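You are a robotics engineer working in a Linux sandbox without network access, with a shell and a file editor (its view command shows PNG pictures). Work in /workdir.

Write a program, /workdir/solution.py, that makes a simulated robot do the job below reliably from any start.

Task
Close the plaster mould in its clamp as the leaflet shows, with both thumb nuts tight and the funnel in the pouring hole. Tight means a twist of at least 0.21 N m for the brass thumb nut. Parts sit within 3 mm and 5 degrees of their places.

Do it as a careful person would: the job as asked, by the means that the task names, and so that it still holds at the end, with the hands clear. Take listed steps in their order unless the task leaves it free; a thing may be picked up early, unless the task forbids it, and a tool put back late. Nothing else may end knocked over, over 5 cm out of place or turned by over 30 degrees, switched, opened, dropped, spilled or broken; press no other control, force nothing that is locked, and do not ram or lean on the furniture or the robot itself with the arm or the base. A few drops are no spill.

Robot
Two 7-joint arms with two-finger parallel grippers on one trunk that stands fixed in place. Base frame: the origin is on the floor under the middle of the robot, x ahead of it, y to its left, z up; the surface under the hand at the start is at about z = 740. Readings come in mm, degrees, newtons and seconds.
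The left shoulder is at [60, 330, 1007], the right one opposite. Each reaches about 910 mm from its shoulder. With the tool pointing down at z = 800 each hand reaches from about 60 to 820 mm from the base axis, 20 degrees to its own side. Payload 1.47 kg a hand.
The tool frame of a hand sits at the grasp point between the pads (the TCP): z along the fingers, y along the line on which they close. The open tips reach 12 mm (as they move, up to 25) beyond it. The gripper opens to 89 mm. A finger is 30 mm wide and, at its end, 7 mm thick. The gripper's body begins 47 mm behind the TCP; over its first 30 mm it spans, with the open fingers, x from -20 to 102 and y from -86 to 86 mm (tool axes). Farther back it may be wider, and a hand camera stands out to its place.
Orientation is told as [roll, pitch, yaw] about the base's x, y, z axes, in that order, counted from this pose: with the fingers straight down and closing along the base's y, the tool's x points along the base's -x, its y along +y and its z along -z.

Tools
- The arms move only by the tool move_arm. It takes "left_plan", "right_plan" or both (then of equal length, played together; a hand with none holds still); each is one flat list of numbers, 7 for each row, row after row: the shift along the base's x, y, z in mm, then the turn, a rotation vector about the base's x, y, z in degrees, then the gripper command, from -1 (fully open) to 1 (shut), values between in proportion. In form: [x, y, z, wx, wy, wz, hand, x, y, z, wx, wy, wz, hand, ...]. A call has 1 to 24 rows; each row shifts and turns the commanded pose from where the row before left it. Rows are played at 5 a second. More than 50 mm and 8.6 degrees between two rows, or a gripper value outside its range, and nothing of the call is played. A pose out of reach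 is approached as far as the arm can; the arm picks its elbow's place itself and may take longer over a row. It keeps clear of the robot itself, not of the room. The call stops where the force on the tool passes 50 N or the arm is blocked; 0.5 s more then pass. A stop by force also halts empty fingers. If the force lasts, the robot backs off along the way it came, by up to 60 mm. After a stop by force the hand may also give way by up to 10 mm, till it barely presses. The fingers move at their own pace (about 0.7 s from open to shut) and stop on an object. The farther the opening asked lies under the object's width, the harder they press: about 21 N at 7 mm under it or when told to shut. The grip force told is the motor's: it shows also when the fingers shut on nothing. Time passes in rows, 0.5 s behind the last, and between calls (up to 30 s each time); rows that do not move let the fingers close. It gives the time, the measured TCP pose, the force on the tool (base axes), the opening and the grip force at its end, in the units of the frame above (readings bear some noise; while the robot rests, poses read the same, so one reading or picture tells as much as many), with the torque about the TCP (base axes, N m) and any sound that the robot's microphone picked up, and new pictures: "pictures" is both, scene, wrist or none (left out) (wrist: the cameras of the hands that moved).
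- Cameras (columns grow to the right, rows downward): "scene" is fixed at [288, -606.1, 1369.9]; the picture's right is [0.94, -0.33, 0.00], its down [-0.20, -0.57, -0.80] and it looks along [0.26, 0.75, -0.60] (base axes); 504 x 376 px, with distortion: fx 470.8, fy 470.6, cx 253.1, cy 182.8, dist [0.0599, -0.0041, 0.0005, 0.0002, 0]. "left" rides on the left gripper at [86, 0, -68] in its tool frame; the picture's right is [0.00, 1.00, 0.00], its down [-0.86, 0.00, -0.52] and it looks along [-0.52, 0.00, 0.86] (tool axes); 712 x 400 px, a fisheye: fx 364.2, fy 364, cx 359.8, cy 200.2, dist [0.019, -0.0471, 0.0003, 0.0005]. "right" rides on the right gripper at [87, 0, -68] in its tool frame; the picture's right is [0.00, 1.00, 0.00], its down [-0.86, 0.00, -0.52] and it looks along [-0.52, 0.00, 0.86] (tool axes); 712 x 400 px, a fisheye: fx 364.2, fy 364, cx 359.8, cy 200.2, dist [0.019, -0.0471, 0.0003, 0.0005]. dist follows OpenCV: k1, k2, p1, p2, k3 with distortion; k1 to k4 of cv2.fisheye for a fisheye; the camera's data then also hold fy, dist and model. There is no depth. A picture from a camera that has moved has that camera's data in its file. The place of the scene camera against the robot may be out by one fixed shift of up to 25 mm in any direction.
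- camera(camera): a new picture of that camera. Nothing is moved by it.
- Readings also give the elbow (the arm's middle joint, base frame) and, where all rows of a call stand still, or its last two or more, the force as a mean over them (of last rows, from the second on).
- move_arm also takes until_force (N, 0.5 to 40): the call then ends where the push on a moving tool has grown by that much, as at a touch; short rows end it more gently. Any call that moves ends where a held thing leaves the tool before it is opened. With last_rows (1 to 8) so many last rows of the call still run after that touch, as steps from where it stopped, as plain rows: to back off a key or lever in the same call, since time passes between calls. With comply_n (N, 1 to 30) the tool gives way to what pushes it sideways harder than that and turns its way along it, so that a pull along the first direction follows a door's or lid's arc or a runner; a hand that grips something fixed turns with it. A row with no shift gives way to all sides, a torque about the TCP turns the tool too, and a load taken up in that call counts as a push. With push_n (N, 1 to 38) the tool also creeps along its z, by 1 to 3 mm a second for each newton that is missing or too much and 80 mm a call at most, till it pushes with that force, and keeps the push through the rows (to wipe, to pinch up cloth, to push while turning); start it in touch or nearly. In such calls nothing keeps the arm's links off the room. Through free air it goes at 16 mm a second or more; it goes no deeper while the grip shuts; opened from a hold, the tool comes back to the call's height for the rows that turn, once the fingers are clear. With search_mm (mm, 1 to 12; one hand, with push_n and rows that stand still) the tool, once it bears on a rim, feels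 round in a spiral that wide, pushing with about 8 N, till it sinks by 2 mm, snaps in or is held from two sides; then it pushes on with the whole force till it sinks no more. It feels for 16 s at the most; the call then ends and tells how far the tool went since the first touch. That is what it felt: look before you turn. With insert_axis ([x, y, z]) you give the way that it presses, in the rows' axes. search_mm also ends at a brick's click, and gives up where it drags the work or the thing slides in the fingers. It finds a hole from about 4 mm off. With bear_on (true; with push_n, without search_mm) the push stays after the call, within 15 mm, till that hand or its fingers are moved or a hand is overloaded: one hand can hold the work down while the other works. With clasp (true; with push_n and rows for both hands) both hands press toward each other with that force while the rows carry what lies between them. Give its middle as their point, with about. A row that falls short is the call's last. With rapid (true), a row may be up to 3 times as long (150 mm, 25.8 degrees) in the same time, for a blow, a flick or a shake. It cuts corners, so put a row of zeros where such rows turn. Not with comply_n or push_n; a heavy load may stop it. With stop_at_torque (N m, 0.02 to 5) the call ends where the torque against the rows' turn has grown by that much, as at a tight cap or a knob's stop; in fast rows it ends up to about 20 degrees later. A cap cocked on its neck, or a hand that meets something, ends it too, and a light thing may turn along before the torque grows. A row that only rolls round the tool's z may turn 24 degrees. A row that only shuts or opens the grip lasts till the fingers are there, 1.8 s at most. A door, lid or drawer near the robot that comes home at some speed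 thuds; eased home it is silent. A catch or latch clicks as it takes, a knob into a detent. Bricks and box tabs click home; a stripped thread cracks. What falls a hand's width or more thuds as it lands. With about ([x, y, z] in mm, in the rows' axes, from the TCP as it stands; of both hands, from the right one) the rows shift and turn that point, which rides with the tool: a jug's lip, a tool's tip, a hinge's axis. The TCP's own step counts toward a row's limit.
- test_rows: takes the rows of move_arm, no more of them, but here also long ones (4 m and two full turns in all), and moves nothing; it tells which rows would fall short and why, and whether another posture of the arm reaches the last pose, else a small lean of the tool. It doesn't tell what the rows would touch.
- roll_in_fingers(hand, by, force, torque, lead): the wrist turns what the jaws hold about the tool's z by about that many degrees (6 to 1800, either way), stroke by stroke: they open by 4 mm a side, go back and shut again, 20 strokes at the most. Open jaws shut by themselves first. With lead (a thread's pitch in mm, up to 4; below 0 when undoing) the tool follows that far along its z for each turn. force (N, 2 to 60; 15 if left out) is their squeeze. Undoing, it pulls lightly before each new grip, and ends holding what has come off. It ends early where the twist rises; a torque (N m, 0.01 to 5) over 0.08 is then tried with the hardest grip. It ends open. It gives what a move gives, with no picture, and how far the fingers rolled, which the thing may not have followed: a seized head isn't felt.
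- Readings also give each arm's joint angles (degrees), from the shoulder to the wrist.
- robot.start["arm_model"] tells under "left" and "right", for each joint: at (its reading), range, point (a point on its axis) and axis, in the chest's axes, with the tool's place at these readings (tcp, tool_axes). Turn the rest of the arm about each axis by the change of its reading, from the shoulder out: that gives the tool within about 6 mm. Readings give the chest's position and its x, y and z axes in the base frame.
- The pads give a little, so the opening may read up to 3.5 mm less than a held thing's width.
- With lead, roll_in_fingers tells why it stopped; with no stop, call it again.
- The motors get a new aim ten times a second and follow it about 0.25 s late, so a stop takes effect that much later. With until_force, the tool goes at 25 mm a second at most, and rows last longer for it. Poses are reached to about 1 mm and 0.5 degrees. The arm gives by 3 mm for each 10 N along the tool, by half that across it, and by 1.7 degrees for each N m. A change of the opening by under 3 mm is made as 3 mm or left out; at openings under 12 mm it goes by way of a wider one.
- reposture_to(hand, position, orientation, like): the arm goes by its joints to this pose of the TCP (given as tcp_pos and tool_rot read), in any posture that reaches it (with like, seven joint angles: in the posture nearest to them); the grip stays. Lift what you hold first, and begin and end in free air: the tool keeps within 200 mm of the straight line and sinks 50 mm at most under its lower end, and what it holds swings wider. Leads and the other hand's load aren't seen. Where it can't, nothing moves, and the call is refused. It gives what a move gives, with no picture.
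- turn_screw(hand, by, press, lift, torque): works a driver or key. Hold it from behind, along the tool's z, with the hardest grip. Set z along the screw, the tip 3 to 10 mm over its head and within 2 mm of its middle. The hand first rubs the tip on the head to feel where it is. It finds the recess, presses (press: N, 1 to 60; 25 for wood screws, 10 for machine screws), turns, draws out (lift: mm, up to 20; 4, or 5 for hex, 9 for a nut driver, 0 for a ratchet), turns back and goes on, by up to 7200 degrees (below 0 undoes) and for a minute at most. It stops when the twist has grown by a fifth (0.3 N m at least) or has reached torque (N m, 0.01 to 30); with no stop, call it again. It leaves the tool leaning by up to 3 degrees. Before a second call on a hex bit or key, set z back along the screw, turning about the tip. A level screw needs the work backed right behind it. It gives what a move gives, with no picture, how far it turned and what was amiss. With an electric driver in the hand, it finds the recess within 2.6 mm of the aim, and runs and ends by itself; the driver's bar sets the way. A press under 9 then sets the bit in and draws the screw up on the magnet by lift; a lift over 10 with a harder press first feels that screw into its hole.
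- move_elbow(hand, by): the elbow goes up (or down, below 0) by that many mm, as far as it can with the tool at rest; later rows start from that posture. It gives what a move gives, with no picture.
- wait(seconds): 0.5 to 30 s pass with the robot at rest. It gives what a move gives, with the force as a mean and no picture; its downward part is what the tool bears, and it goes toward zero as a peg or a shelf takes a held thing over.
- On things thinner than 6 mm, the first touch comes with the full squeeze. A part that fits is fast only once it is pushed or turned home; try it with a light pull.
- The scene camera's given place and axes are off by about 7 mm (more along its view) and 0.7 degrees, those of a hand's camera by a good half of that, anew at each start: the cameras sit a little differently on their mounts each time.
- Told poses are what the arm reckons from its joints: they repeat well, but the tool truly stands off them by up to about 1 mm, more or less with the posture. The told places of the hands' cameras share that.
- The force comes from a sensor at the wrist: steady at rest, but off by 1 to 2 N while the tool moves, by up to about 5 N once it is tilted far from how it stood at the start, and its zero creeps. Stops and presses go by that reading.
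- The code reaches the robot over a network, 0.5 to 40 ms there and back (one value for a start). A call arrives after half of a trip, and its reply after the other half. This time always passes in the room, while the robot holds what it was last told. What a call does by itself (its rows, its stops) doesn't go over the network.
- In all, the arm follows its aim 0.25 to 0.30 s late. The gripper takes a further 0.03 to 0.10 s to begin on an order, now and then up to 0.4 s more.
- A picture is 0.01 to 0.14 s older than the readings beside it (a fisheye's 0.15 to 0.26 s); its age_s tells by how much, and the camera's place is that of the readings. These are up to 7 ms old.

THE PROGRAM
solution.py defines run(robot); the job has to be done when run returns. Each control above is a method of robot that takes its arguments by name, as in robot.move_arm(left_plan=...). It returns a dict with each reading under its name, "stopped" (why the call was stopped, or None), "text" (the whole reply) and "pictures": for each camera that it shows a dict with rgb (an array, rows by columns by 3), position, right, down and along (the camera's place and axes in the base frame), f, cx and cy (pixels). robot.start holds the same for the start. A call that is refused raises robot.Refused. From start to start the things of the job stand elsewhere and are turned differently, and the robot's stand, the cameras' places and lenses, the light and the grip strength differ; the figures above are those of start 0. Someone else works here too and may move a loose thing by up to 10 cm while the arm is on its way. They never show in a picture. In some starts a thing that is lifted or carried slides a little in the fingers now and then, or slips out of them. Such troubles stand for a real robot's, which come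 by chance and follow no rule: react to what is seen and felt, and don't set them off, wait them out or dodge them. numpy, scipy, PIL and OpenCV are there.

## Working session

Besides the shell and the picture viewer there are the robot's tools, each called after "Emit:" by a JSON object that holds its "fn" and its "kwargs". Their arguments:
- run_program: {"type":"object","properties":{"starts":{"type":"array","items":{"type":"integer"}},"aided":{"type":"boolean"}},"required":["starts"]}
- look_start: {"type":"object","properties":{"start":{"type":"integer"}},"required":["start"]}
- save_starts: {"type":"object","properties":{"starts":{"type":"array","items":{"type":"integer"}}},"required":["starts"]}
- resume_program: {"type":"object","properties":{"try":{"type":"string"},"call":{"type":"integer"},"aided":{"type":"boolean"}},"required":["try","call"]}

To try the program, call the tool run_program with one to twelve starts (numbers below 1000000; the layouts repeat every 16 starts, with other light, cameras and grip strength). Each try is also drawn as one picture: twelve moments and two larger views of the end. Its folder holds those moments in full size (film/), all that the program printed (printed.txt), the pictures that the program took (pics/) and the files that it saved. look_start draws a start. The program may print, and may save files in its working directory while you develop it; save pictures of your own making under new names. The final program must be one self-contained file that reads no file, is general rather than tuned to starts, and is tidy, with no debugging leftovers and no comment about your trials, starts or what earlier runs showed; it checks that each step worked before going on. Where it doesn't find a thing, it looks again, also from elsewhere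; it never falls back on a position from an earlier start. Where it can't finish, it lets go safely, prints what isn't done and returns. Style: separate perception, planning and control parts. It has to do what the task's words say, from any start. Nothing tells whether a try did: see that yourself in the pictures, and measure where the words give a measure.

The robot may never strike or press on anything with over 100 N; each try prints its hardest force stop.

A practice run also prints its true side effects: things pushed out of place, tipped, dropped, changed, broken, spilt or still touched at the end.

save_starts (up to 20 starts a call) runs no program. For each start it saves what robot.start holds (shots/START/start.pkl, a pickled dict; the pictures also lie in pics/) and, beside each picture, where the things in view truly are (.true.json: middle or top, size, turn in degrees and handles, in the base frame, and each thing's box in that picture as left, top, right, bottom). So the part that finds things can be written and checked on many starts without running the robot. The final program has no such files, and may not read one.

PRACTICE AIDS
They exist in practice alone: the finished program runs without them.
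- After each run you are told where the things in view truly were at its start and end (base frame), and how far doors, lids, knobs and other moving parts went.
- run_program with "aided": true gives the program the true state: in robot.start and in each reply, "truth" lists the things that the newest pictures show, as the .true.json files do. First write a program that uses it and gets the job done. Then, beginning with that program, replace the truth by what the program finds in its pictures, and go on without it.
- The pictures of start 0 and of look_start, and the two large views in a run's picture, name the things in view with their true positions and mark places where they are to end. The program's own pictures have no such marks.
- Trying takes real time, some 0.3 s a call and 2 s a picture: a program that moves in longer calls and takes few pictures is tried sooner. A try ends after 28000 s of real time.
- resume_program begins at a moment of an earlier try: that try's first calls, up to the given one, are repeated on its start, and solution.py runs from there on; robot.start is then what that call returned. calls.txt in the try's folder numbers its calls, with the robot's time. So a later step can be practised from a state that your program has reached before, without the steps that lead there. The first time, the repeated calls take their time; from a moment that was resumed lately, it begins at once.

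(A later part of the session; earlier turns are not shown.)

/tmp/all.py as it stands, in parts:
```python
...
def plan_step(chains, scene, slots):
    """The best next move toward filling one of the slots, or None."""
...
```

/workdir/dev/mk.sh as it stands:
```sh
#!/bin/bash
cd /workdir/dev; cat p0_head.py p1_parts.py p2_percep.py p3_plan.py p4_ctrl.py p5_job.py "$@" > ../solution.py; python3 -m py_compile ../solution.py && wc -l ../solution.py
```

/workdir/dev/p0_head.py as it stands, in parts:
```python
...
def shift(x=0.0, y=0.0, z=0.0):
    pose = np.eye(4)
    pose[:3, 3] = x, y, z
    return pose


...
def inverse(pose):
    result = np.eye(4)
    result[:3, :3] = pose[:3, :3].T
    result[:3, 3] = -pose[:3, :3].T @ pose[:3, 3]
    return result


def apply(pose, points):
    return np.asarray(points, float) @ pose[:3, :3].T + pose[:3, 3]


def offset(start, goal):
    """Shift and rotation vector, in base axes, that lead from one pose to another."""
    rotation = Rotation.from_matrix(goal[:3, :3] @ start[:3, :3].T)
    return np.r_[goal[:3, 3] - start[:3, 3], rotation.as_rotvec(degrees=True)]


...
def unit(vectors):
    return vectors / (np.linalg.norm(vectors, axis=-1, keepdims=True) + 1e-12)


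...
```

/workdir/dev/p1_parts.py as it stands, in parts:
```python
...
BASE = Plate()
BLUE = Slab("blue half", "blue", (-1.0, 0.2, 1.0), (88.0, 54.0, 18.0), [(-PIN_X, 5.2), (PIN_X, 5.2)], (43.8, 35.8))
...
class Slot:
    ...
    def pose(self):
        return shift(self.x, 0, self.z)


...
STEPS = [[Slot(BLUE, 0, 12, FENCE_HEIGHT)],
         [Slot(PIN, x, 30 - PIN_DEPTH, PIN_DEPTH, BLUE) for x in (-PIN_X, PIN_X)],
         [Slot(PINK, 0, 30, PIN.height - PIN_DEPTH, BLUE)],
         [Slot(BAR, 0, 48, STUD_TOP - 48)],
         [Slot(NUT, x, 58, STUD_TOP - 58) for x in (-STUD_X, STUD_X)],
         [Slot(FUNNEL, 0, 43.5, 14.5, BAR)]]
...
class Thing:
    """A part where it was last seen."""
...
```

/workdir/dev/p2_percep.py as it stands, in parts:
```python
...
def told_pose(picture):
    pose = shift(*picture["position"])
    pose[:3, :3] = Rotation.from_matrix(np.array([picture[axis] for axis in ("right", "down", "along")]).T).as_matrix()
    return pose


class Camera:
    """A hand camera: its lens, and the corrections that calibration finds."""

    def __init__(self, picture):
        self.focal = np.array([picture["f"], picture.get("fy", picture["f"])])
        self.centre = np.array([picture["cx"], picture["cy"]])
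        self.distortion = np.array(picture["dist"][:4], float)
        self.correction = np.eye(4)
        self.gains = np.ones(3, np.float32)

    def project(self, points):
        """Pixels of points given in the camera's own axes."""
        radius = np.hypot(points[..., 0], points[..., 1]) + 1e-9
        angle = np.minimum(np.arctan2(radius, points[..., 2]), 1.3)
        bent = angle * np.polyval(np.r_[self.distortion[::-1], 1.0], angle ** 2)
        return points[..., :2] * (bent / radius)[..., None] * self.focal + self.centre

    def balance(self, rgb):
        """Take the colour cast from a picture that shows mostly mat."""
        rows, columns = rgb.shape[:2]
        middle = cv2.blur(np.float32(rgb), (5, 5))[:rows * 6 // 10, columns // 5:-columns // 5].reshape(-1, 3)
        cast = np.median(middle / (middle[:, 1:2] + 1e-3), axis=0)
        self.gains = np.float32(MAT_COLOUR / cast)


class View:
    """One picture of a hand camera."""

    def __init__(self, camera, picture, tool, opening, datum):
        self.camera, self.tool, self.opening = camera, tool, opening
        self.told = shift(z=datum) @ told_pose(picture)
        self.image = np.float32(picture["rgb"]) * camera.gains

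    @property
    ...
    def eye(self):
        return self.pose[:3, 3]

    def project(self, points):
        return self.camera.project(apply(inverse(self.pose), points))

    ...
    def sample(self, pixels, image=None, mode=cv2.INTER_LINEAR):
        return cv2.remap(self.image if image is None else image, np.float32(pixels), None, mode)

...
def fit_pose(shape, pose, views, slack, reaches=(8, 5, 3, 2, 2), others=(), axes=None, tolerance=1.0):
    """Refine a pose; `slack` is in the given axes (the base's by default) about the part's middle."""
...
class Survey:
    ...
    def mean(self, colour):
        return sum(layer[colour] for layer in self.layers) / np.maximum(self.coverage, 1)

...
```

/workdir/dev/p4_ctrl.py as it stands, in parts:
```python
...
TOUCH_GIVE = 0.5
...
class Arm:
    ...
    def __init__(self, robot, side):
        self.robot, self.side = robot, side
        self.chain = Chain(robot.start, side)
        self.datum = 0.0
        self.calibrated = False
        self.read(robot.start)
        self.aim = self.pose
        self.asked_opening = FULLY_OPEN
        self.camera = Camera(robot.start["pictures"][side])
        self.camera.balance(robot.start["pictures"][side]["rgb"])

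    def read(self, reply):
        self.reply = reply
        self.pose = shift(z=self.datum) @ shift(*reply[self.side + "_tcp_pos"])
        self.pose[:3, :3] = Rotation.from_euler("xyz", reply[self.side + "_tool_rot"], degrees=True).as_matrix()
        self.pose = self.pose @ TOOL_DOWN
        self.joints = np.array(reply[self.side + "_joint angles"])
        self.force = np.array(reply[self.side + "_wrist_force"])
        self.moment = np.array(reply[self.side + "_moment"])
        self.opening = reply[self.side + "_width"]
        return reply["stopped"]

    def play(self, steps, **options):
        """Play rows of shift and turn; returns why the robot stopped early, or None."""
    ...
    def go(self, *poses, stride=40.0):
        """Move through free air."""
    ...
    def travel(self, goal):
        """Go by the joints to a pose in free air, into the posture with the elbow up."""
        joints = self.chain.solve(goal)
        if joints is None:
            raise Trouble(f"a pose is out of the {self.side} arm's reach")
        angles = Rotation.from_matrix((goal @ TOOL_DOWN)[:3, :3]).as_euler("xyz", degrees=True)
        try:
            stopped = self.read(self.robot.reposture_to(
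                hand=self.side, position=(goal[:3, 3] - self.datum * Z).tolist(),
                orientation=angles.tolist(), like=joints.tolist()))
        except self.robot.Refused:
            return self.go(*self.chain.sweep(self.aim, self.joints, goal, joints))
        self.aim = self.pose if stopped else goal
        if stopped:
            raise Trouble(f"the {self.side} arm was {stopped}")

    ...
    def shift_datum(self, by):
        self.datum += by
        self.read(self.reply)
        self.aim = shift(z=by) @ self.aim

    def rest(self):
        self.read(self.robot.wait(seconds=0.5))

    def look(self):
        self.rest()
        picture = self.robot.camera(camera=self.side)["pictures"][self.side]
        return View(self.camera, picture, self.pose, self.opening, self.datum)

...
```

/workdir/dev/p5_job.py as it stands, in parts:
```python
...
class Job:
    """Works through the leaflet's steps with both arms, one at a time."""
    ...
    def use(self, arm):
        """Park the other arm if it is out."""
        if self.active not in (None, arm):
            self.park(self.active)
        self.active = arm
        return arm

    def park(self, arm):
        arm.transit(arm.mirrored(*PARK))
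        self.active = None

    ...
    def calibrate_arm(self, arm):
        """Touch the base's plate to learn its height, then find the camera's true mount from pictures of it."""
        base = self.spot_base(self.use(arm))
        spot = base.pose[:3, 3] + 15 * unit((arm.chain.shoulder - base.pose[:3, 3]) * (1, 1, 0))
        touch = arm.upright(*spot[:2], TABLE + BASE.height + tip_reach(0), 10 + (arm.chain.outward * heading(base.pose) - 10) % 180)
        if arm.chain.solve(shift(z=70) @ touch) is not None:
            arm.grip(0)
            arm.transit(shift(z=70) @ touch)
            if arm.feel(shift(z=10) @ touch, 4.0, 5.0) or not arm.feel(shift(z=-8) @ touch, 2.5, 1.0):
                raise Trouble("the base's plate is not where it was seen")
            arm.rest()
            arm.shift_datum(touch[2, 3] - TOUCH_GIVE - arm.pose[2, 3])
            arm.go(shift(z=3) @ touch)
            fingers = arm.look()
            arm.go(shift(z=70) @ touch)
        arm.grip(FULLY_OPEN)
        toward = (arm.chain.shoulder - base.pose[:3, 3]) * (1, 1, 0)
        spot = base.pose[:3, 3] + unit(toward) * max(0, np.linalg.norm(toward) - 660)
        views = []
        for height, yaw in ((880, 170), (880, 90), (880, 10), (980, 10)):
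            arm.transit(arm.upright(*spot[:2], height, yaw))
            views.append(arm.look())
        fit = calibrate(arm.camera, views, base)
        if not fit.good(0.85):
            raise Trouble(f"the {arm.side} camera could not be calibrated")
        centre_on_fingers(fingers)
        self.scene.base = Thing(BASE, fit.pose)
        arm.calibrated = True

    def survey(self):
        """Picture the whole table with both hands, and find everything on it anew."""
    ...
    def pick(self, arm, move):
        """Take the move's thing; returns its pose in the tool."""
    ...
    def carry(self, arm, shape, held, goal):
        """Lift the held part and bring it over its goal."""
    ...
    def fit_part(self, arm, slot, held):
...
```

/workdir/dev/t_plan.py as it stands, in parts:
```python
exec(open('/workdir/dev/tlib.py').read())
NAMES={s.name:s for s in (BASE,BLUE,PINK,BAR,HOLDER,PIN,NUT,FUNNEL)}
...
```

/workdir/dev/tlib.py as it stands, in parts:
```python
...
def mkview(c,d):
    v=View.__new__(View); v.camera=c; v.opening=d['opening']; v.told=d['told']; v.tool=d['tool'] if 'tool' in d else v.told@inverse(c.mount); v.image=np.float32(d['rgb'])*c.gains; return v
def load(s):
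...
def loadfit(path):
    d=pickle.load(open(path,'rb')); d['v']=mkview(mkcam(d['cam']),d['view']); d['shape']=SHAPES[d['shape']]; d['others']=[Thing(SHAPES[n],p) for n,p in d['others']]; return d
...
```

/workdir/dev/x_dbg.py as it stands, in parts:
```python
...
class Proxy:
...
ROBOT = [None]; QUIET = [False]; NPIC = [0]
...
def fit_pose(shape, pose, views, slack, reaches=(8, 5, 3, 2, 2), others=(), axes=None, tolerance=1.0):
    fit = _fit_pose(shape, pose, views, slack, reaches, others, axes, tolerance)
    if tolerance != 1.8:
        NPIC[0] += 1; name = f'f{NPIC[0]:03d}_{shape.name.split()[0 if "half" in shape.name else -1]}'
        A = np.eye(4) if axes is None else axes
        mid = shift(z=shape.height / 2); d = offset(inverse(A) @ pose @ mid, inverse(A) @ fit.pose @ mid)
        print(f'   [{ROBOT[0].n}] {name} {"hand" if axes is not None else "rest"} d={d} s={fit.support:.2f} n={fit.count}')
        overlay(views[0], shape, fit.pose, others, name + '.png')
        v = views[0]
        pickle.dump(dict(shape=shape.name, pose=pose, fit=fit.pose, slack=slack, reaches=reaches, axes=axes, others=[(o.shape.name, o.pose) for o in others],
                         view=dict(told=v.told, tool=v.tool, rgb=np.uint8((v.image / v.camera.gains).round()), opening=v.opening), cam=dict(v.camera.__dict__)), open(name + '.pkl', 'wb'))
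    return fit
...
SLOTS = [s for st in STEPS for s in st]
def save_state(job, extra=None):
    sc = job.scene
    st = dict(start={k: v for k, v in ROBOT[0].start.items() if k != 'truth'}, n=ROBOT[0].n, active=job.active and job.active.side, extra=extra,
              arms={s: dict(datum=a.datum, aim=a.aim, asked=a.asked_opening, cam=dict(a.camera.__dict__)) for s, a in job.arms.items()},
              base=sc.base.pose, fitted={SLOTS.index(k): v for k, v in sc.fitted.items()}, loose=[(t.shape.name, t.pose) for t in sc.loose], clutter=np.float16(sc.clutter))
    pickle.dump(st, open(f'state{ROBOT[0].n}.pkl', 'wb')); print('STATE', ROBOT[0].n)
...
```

Emit:
{"fn": "run_program", "kwargs": {"starts": [12]}}

```text
start 12: the program crashed; ended at 207 s after 165 calls; force stops 0; side effects: mould pin is still touched; picture: runs/014_start12/film.png
truly, at the start (base frame, mm): mould clamp base middle [501.0, 16.0, 774.0], turned 9.0 degrees; blue mould half middle [415.0, 152.0, 749.0], turned -116.0 degrees; pink mould half middle [583.0, -173.0, 749.0], turned -166.0 degrees; clamp bar middle [678.0, -234.0, 745.0], turned -90.0 degrees; brass guide pin middle [704.0, 330.0, 754.0], turned 136.0 degrees; brass guide pin middle [641.0, 322.0, 754.0], turned 8.0 degrees; small yellow funnel middle [707.0, 90.0, 760.0], turned -11.0 degrees; brass thumb nut middle [389.0, -86.0, 747.0], turned 119.0 degrees; brass thumb nut middle [632.0, -5.0, 747.0], turned -157.0 degrees; pin holder middle [635.0, 205.0, 750.0], turned -90.0 degrees; short upright panel middle [532.0, -465.0, 778.0], turned -90.0 degrees; short upright panel middle [574.0, -465.0, 778.0], turned -90.0 degrees; short upright panel middle [616.0, -465.0, 778.0], turned -90.0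 degrees; panel holder middle [595.0, -465.0, 748.0], turned -90.0 degrees; long back panel middle [658.0, -465.0, 778.0], turned -90.0 degrees
truly, at the end (base frame, mm): mould clamp base middle [501.0, 16.0, 774.0], turned 9.0 degrees; blue mould half middle [501.0, 16.0, 762.0], turned 9.0 degrees; pink mould half middle [583.0, -173.0, 749.0], turned -166.0 degrees; clamp bar middle [678.0, -234.0, 745.0], turned -90.0 degrees; brass guide pin middle [532.0, 20.0, 792.0], turned -125.0 degrees; brass guide pin middle [641.0, 322.0, 754.0], turned 8.0 degrees; small yellow funnel middle [707.0, 90.0, 760.0], turned -11.0 degrees; brass thumb nut middle [389.0, -86.0, 747.0], turned 119.0 degrees; brass thumb nut middle [632.0, -5.0, 747.0], turned -157.0 degrees; pin holder middle [635.0, 205.0, 750.0], turned -90.0 degrees; mould leaflet middle [860.0, 6.0, 873.0], turned -92.0 degrees; short upright panel middle [532.0, -465.0, 778.0], turned -90.0 degrees; short upright panel middle [574.0, -465.0, 778.0], turned -90.0 degrees; short upright panel middle [616.0, -465.0, 778.0], turned -90.0 degrees; panel holder middle [595.0, -465.0, 748.0], turned -90.0 degrees; long back panel middle [658.0, -465.0, 778.0], turned -90.0 degrees
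  [121] f002_blue rest d=[-0.08  0.07  0.12  0.    0.    0.  ] s=1.00 n=392
z 0.8432610747869376
   settle (-0.1 0.3 -0.4 0.1)
   [126] f003_blue hand d=[-0.08 -0.2   0.01  0.04  0.15  0.37] s=0.94 n=166
width 52.0 [ 0.3 -0.5  0.3]
   [131] f004_blue hand d=[-0.74  0.07 -0.79  0.01  0.55 -0.08] s=0.77 n=134
   [131] f005_base rest d=[-1.09  0.96 -0.08  0.   -0.    0.36] s=0.99 n=166
   settle (0.3 0.1 0.0 0.4)
   [134] f006_blue hand d=[-0.14  0.12 -0.08  0.01  0.06 -0.1 ] s=0.77 n=134
   [134] f007_base rest d=[-0.3  -0.04  0.61 -0.    0.    0.01] s=0.93 n=158
   settle (0.1 -0.0 -0.1 0.3)
seat blue half True [ 0.32  0.66  4.29  0.25  0.08 -0.01] [1.6 0.7 0.6] [ 0.06  0.04 -0.01]
seat blue half True [ 0.42  0.26  4.29  0.25  0.08 -0.21] [2.2 1.2 0.5] [ 0.09  0.06 -0.01]
STATE 137
   [141] f008_base rest d=[ 0.37  0.1  -0.2   0.   -0.   -0.04] s=0.91 n=249
   [141] f009_blue rest d=[ 0.3  -0.32  1.73 -0.12  1.79 -0.02] s=0.98 n=192
STATE 141
MOVE guide pin left 0.0
   [147] f010_pin rest d=[ 0.59 -0.97  0.    0.    0.    0.  ] s=1.00 n=71
   settle (-0.3 0.3 0.5 0.4)
   [151] f011_pin rest d=[-0.05  0.24 -0.51  0.    0.    0.  ] s=1.00 n=140
z -0.5094404978518696
   settle (-0.0 -0.7 0.0 0.3)(-0.1 -0.4 -0.2 0.3)
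   [157] f012_pin hand d=[-0.19 -0.11 -0.02  0.01  0.01  0.  ] s=0.68 n=47
width 10.0 [ 0.2 -0.5  0. ]
   [162] f013_pin hand d=[-0.14  0.02 -1.06  0.   -0.01  0.  ] s=0.49 n=34
   [162] f014_base rest d=[-0.36  0.03 -0.03  0.   -0.    0.03] s=0.90 n=206
   [162] f015_blue rest d=[ 0.38 -0.55  0.    0.   -0.    0.47] s=0.95 n=102
   settle (-0.4 -0.5 -0.1 0.1)
   [165] f016_pin hand d=[-0.03  0.01 -0.03 -0.   -0.03  0.  ] s=0.48 n=33
   [165] f017_base rest d=[ 0.1   0.02  0.1  -0.    0.   -0.05] s=0.87 n=179
   [165] f018_blue rest d=[ 0.2   0.23  0.   -0.    0.   -0.5 ] s=0.52 n=47
Traceback (most recent call last):
  File "solution.py", line 1405, in run
    held, tool = job.fit_part(arm, move.slot, held)
                 ~~~~~~~~~~~~^^^^^^^^^^^^^^^^^^^^^^
  File "solution.py", line 1312, in fit_part
    held, tool = self.aim_at(arm, slot, held)
                 ~~~~~~~~~~~^^^^^^^^^^^^^^^^^
  File "solution.py", line 1305, in aim_at
    raise Trouble("the clamp is not where it was")
<run_path>.Trouble: the clamp is not where it was
```

```bash
cd /workdir/dev; cat > t_dbg.py <<'EOF'
exec(open('/workdir/dev/tlib.py').read())
R='/workdir/runs/014_start12/'
L=lambda f: loadfit(R+f+'.pkl')
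base=L('f008_base')['fit']
for f in ('f009_blue','f014_base'):
    d=L(f); v=d['v']
    bl=fit_pose(BLUE,L('f009_blue')['fit'],[v],(5,5,5,5,5,5)); ba=fit_pose(BASE,base,[v],(5,5,5,0,0,5),others=[Thing(BLUE,bl.pose)])
    print(f,'blue in base',offset(np.eye(4),inverse(ba.pose)@bl.pose),bl.support,ba.support,ba.pose[:3,3],'eye',apply(inverse(ba.pose),v.eye))
import matplotlib; matplotlib.use('Agg'); import matplotlib.pyplot as plt
fig,ax=plt.subplots(2,3,figsize=(13,6))
for r,f in enumerate(('f003_blue','f006_blue')):
    d=L(f); v=d['v']; pose=v.tool@inverse(L('f003_blue')['v'].tool)@L('f003_blue')['fit']
    for c,(pts,dr) in enumerate([([(x,26,18) for x in range(28,40)],(0,1,0)),([(x,-26,18) for x in range(28,40)],(0,-1,0)),([(-44,y,18) for y in range(-20,20)],(-1,0,0))]):
        P=np.array(pts,float); a=v.project(apply(pose,P)); t=unit(a[-1]-a[0]); n=np.array([-t[1],t[0]]); n*=np.sign(n@(v.project(apply(pose,P+dr))-a)[0])
        st=np.arange(-6,6.1,.25); col=v.sample(a[:,None]+st[:,None]*n,mode=cv2.INTER_CUBIC).mean(0)
        for k,cc in enumerate('rgb'): ax[r,c].plot(st,col[:,k],cc)
        ax[r,c].plot(st,col@(-1,.2,1),'k'); ax[r,c].grid(); ax[r,c].set_title(f+str(dr))
plt.tight_layout(); plt.savefig('/tmp/a.png',dpi=80)
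EOF
python3 t_dbg.py; grep finger ../runs/014_start12/printed.txt
```

```text
f009_blue blue in base [-0.03 -0.34 13.74  0.15  1.79 -0.02] 0.9795918367346939 0.9120879120879121 [500.36  15.98 740.33] eye [ 88.67  -2.93 158.71]
f014_base blue in base [ 0.26 -0.44 14.03 -0.14  1.67  0.08] 0.7163120567375887 0.8991228070175439 [499.99  16.02 740.3 ] eye [120.77  -2.72 194.94]
finger centre 0.7000000000001805 -5.3499999999999055 6.7500000000002665
finger centre -0.12499999999983125 -6.249999999999918 6.000000000000256Traceback (most recent call last):
  File "/workdir/dev/t_dbg.py", line 9, in <module>
    import matplotlib; matplotlib.use('Agg'); import matplotlib.pyplot as plt
    ^^^^^^^^^^^^^^^^^
ModuleNotFoundError: No module named 'matplotlib'
```

```bash
cd /workdir/dev; cat > t_dbg.py <<'EOF'
exec(open('/workdir/dev/tlib.py').read())
R='/workdir/runs/014_start12/'
L=lambda f: loadfit(R+f+'.pkl')
np.set_printoptions(precision=0,linewidth=200)
for r,f in enumerate(('f003_blue','f006_blue')):
    d=L(f); v=d['v']; pose=v.tool@inverse(L('f003_blue')['v'].tool)@L('f003_blue')['fit']
    for c,(pts,dr) in enumerate([([(x,26,18) for x in range(28,40)],(0,1,0)),([(-44,y,18) for y in range(5,20)],(-1,0,0)),([(44,y,18) for y in range(5,20)],(1,0,0))]):
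        P=np.array(pts,float); a=v.project(apply(pose,P)); t=unit(a[-1]-a[0]); n=np.array([-t[1],t[0]]); n*=np.sign(n@(v.project(apply(pose,P+dr))-a)[0])
        st=np.arange(-4,4.1,.5); col=v.sample(a[:,None]+st[:,None]*n,mode=cv2.INTER_CUBIC).mean(0)
        print(f,dr); print(col.T)
ims=[cv2.imread(R+f+'.png') for f in ('f006_blue','f013_pin')]
H=max(i.shape[0] for i in ims); cv2.imwrite('/tmp/a.png',np.hstack([cv2.copyMakeBorder(i,0,H-i.shape[0],0,0,0) for i in ims]))
EOF
python3 t_dbg.py
```

```text
f003_blue (0, 1, 0)
[[ 44.  44.  44.  45.  46.  47.  47.  46.  43.  40.  39.  40.  42.  43.  44.  44.  44.]
 [ 77.  77.  77.  78.  78.  77.  73.  68.  60.  53.  48.  46.  46.  46.  47.  47.  47.]
 [101. 101. 101. 101. 101.  98.  93.  84.  73.  63.  55.  52.  50.  50.  50.  50.  50.]]
f003_blue (-1, 0, 0)
[[ 84.  83.  84.  84.  85.  86.  85.  80.  67.  53.  45.  45.  46.  48.  49.  48.  48.]
 [139. 139. 139. 140. 141. 141. 138. 131. 115.  97.  87.  86.  86.  89.  89.  88.  87.]
 [179. 179. 179. 179. 181. 180. 177. 168. 150. 131. 119. 117. 117. 120. 120. 119. 118.]]
f003_blue (1, 0, 0)
[[ 45.  45.  45.  45.  47.  48.  50.  51.  52.  52.  52.  54.  56.  57.  57.  57.  57.]
 [ 78.  78.  78.  78.  78.  78.  77.  74.  71.  66.  63.  61.  61.  61.  61.  61.  61.]
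 [102. 101. 101. 101. 100.  99.  96.  91.  85.  77.  71.  67.  66.  65.  65.  65.  66.]]
f006_blue (0, 1, 0)
[[ 75.  75.  75.  75.  74.  75.  77.  80.  85.  92. 100. 109. 115. 119. 122. 124. 124.]
 [131. 131. 131. 131. 131. 131. 130. 130. 130. 129. 129. 129. 128. 127. 126. 125. 125.]
 [170. 171. 171. 171. 171. 170. 168. 166. 162. 157. 151. 144. 137. 131. 126. 124. 123.]]
f006_blue (-1, 0, 0)
[[29. 31. 33. 34. 34. 34. 34. 34. 34. 34. 34. 34. 33. 33. 33. 33. 33.]
 [54. 55. 56. 57. 57. 57. 57. 57. 57. 57. 57. 56. 56. 56. 56. 56. 56.]
 [69. 70. 71. 72. 72. 72. 72. 72. 72. 72. 71. 71. 70. 70. 70. 70. 70.]]
f006_blue (1, 0, 0)
[[ 76.  75.  75.  75.  76.  76.  76.  77.  79.  81.  83.  83.  80.  70.  57.  50.  53.]
 [135. 135. 134. 134. 135. 135. 135. 136. 137. 137. 136. 130. 120. 101.  80.  65.  63.]
 [175. 175. 175. 175. 175. 175. 176. 177. 178. 176. 174. 164. 150. 125.  97.  77.  72.]]
```

View /tmp/a.png

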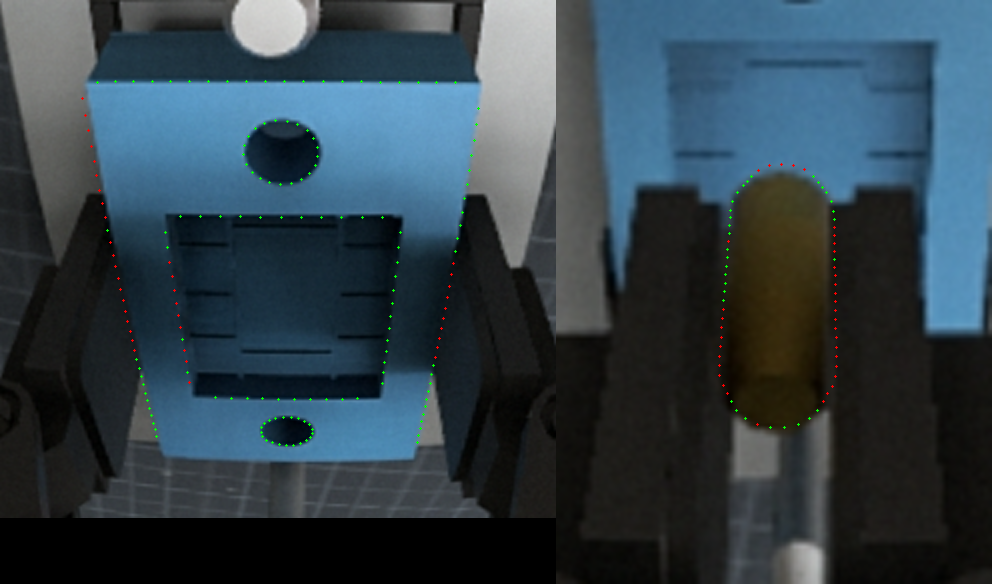

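```bash
cd /workdir/dev; cat > t_dbg.py <<'EOF'
exec(open('/workdir/dev/tlib.py').read())
R='/workdir/runs/014_start12/'
L=lambda f: loadfit(R+f+'.pkl')
ims=[]
for f in ('f009_blue','f014_base'):
    v=L(f)['v']; b=L('f008_base' if f=='f009_blue' else f)['fit']
    g=np.stack(np.meshgrid(np.arange(-40,40,.125),np.arange(60,-60,-.125)),-1); P=np.dstack([g[...,1],g[...,0],np.full(g.shape[:2],12)])
    ims.append(np.uint8(np.clip(v.sample(v.project(apply(b,P)),mode=cv2.INTER_CUBIC)*1.25,0,255))[...,::-1])
cv2.imwrite('/tmp/a.png',np.hstack(ims)[:700])
EOF
python3 t_dbg.py
```

```text
(no output)
```

View /tmp/a.png

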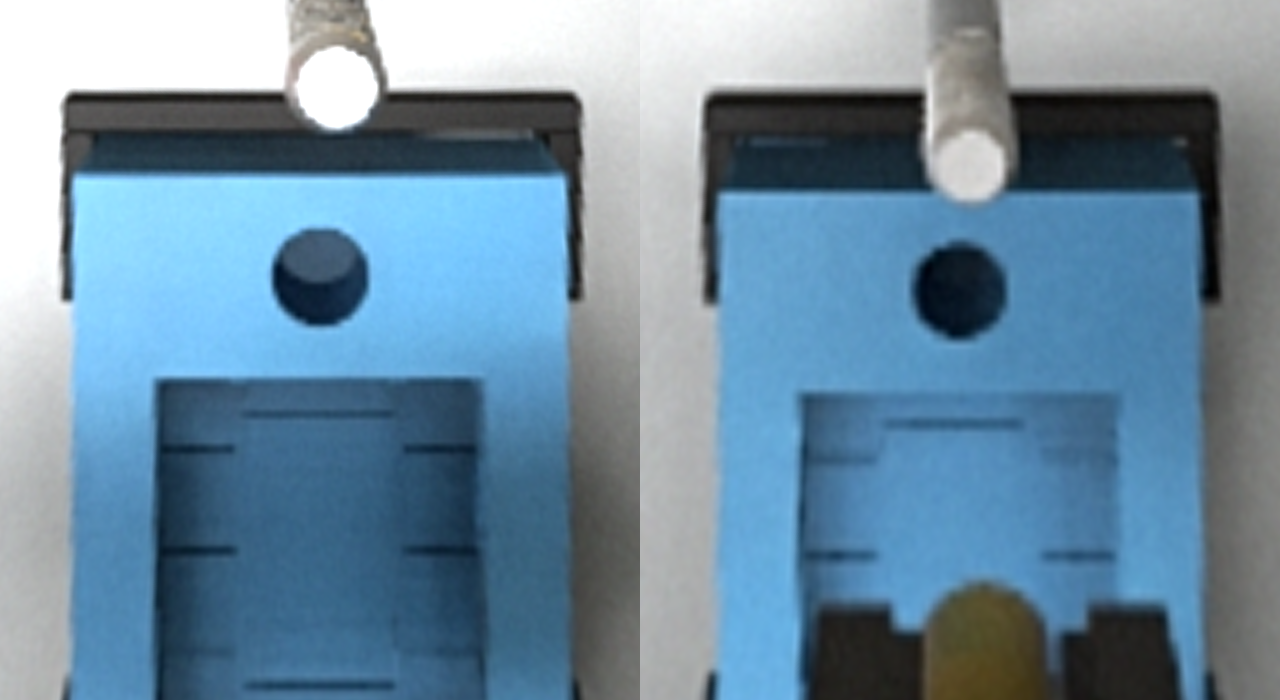

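```bash
cd /workdir/dev; python3 - <<'EOF'
p=open('p2_percep.py').read()
p=p.replace('''    """A hand camera: its lens, and the corrections that calibration finds."""

    def __init__(self, picture):''','''    """A hand camera: its lens, its told mount, and the corrections that calibration finds."""

    def __init__(self, picture, tool):''')
p=p.replace('''        self.correction = np.eye(4)
''','''        self.mount = inverse(tool) @ told_pose(picture)
        self.correction = np.eye(4)
''')
p=p.replace('''    def __init__(self, camera, picture, tool, opening, datum):
        self.camera, self.tool, self.opening = camera, tool, opening
        self.told = shift(z=datum) @ told_pose(picture)
        self.image = np.float32(picture["rgb"]) * camera.gains
''','''    def __init__(self, camera, picture, opening, datum):
        self.camera, self.opening = camera, opening
        self.told = shift(z=datum) @ told_pose(picture)
        self.image = np.float32(picture["rgb"]) * camera.gains

    @property
    def tool(self):
        return self.told @ inverse(self.camera.mount)
''')
open('p2_percep.py','w').write(p)
p=open('p4_ctrl.py').read()
p=p.replace("Camera(robot.start[\"pictures\"][side])","Camera(robot.start[\"pictures\"][side], self.pose)")
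p=p.replace("View(self.camera, picture, self.pose, self.opening, self.datum)","View(self.camera, picture, self.opening, self.datum[2])")
p=p.replace("self.datum = 0.0","self.datum = np.zeros(3)").replace("shift(z=self.datum) @ shift(*reply","shift(*self.datum) @ shift(*reply").replace("self.datum * Z","self.datum")
p=p.replace('''        self.aim = shift(z=by) @ self.aim
''','''        self.aim = shift(*by) @ self.aim

    def match_readings(self, views, tools):
        """Remove the fixed offset between the tool's readings and the camera's, from pictures at several yaws."""
        design = np.vstack([np.c_[np.eye(3)[:, :2], tool[:3, :3]] for tool in tools])
        gaps = np.concatenate([view.told[:3, 3] - tool[:3, 3] for view, tool in zip(views, tools)])
        numbers = np.linalg.lstsq(design, gaps, rcond=None)[0]
        self.shift_datum(np.r_[numbers[:2], 0.0])
        self.camera.mount[:3, 3] = numbers[2:]
        print("match", numbers, design @ numbers - gaps)
''')
open('p4_ctrl.py','w').write(p)
p=open('p5_job.py').read()
p=p.replace("arm.shift_datum(touch[2, 3] - TOUCH_GIVE - arm.pose[2, 3])","arm.shift_datum((touch[2, 3] - TOUCH_GIVE - arm.pose[2, 3]) * Z)")
p=p.replace('''        views = []
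        for height, yaw''','''        views, tools = [], []
        for height, yaw''').replace('''            views.append(arm.look())
        fit = calibrate''','''            views.append(arm.look())
            tools.append(arm.pose)
        arm.match_readings(views, tools)
        fit = calibrate''')
open('p5_job.py','w').write(p)
t=open('x_dbg.py').read()
t=t.replace(" tool=v.tool,","")
open('x_dbg.py','w').write(t)
t=open('tlib.py').read()
t=t.replace("v.tool=d['tool'] if 'tool' in d else v.told@inverse(c.mount); ","")
open('tlib.py','w').write(t)
EOF
cat > x_probe.py <<'EOF'
def probe(arm, tool, reach=3.0):
    mid = arm.pose
    for name, ax in (('x', tool[:3, 0]), ('y', tool[:3, 1])):
        for sg in (1, -1):
            arm.rest(); f0 = arm.force
            for k in range(1, 7):
                arm.play([np.r_[sg * ax * 0.5, 0, 0, 0]]); arm.rest()
                d = apply(inverse(tool), arm.pose[:3, 3]); f = (arm.force - f0) @ tool[:3, :3]
                if abs(f[:2]).max() > 2.0: break
            print('  probe', name, sg, 'k', k, 'at', d, 'f', f)
            arm.play([np.r_[-sg * ax * 0.5 * k, 0, 0, 0]])
def run(robot):
    robot = ROBOT[0] = Proxy(robot)
    job = Job(robot)
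    for a in job.arms.values(): job.park(a)
    job.survey(); save_state(job)
    slots = STEPS[0]
    move = plan_step(job.chains, job.scene, slots); arm = job.use(job.arms[move.side]); shape = move.thing.shape
    pose = job.pick(arm, move); held = inverse(arm.pose) @ pose
    job.carry(arm, shape, held, move.goal)
    print('free', arm.force, arm.moment)
    held, tool = job.fit_part(arm, move.slot, held)
    save_state(job, (held, tool, SLOTS.index(move.slot)))
    if arm.pose[2, 3] - tool[2, 3] > 2:
        arm.play([np.zeros(6)] * 2, push_n=8, search_mm=3); arm.aim = arm.pose
        print(arm.reply['text'][:600]); print('after search', offset(tool, arm.pose))
    arm.go(shift(z=1.0) @ arm.aim)
    probe(arm, tool)
EOF
./mk.sh x_dbg.py x_probe.py
```

```text
1432 ../solution.py
```

Emit:
{"fn": "run_program", "kwargs": {"starts": [12]}}

```text
start 12: the program ran to its end; ended at 211 s after 172 calls; force stops 0; side effects: mould lower is still touched; picture: runs/015_start12/film.png
truly, at the start (base frame, mm): mould clamp base middle [501.0, 16.0, 774.0], turned 9.0 degrees; blue mould half middle [415.0, 152.0, 749.0], turned -116.0 degrees; pink mould half middle [583.0, -173.0, 749.0], turned -166.0 degrees; clamp bar middle [678.0, -234.0, 745.0], turned -90.0 degrees; brass guide pin middle [704.0, 330.0, 754.0], turned 136.0 degrees; brass guide pin middle [641.0, 322.0, 754.0], turned 8.0 degrees; small yellow funnel middle [707.0, 90.0, 760.0], turned -11.0 degrees; brass thumb nut middle [389.0, -86.0, 747.0], turned 119.0 degrees; brass thumb nut middle [632.0, -5.0, 747.0], turned -157.0 degrees; pin holder middle [635.0, 205.0, 750.0], turned -90.0 degrees; short upright panel middle [532.0, -465.0, 778.0], turned -90.0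 degrees; short upright panel middle [574.0, -465.0, 778.0], turned -90.0 degrees; short upright panel middle [616.0, -465.0, 778.0], turned -90.0 degrees; panel holder middle [595.0, -465.0, 748.0], turned -90.0 degrees; long back panel middle [658.0, -465.0, 778.0], turned -90.0 degrees
truly, at the end (base frame, mm): mould clamp base middle [501.0, 16.0, 774.0], turned 9.0 degrees; blue mould half middle [501.0, 17.0, 761.0], turned -171.0 degrees; pink mould half middle [583.0, -173.0, 749.0], turned -166.0 degrees; clamp bar middle [678.0, -234.0, 745.0], turned -90.0 degrees; brass guide pin middle [704.0, 330.0, 754.0], turned 136.0 degrees; brass guide pin middle [641.0, 322.0, 754.0], turned 8.0 degrees; small yellow funnel middle [707.0, 90.0, 760.0], turned -11.0 degrees; brass thumb nut middle [389.0, -86.0, 747.0], turned 119.0 degrees; brass thumb nut middle [632.0, -5.0, 747.0], turned -157.0 degrees; pin holder middle [635.0, 205.0, 750.0], turned -90.0 degrees; mould leaflet middle [860.0, 6.0, 873.0], turned -92.0 degrees; short upright panel middle [532.0, -465.0, 778.0], turned -90.0 degrees; short upright panel middle [574.0, -465.0, 778.0], turned -90.0 degrees; short upright panel middle [616.0, -465.0, 778.0], turned -90.0 degrees; panel holder middle [595.0, -465.0, 748.0], turned -90.0 degrees; long back panel middle [658.0, -465.0, 778.0], turned -90.0 degrees
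match [ -0.65  -0.65  86.54   0.   -68.19] [ 0.14 -0.14  0.04 -0.03  0.3  -0.01 -0.11 -0.13 -0.11 -0.01 -0.03  0.09]
finger centre -0.34999999999983444 -6.499999999999922 5.800000000000253
match [  0.11   0.14  86.66   0.   -68.02] [ 0.1  -0.08  0.12 -0.2  -0.01  0.07  0.09  0.11 -0.32  0.01 -0.02  0.13]
finger centre 0.20000000000017337 -5.949999999999914 6.350000000000261
STATE 111
   [117] f001_blue rest d=[-0.34 -0.81  1.12  0.    0.    0.02] s=1.00 n=196
   settle (0.4 -0.5 -0.0 0.5)(0.2 -0.5 -0.2 0.3)
   [122] f002_blue rest d=[-0.06  0.24 -0.39  0.    0.    0.02] s=1.00 n=392
z 0.7349472040455112
   settle (0.1 0.2 -0.1 0.5)(0.1 -0.1 -0.1 0.4)
   [128] f003_blue hand d=[ 0.23  0.1   0.08  0.05  0.05 -0.04] s=0.94 n=165
free [ 0.7 -0.6 -0.6] [ 0.07  0.1  -0.01]
   [132] f004_blue hand d=[-0.25 -0.09 -0.37  0.    0.1   0.  ] s=0.87 n=153
   [132] f005_base rest d=[-1.24  0.83  0.07 -0.    0.    0.26] s=1.00 n=155
   settle (0.1 -0.6 0.4 0.4)
   [135] f006_blue hand d=[-0.11 -0.03  0.13  0.   -0.05 -0.03] s=0.89 n=155
   [135] f007_base rest d=[-0.13  0.2   0.66  0.   -0.   -0.06] s=0.88 n=152
   settle (0.8 -0.3 -0.1 0.5)(-0.5 0.3 -0.0 0.3)(-0.1 0.2 0.6 0.3)
seat blue half True [-0.36 -0.01  3.27  0.16 -0.11  0.25] [-0.2  0.3  0.1] [0.01 0.05 0.  ]
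seat blue half True [-0.36 -0.11  3.27  0.16 -0.11  0.25] [-0.1  0.1 -0.2] [0.03 0.06 0.  ]
STATE 140
clock: 182.6
left_tcp_pos: [500.1, 16.9, 779.4]
left_tool_rot: [0.6, 0.1, 9.4]
left_wrist_force: [-0.6, -0.4, 1.4]
left_mean force: [0.08, -0.61, 7.14]
left_moment: [0.05, -0.01, -0.01]
left_width: 52.0
left_grasp_force: 27.1
left_joint angles: [28.3, 28.9, 7.7, 111.3, -6.2, 40.7, -130.8]
left_elbow: [221.0, 234.8, 1239.0]
right_tcp_pos: [381.0, -329.3, 1079.1]
right_tool_rot: [0.0, 0.0, -40.0]
right_wrist_force: [-0.1, 0.0, -0.2]
right_mean force: [-0.07, 0.08, -0.07]
right_moment: [0.0, -0.03, -0.01]
right_width: 88.8
right_grasp_force: 0.2
right_joint angles: [-0.9, -30.7, 0.7, 126.9, 0.4, 
after search [-0.56  0.39  0.57  0.5   0.34  0.55]
  probe x 1 k 1 at [ 1.07  0.66 -0.48] f [-3.19 -1.61 -0.69]
  probe x -1 k 3 at [ 0.34  0.15 -0.68] f [ 3.41  0.84 -0.51]
  probe y 1 k 1 at [ 0.83  0.93 -0.58] f [-1.27 -2.22  0.3 ]
  probe y -1 k 6 at [ 0.44 -1.76 -0.78] f [ 1.74  2.5  -0.4 ]
```

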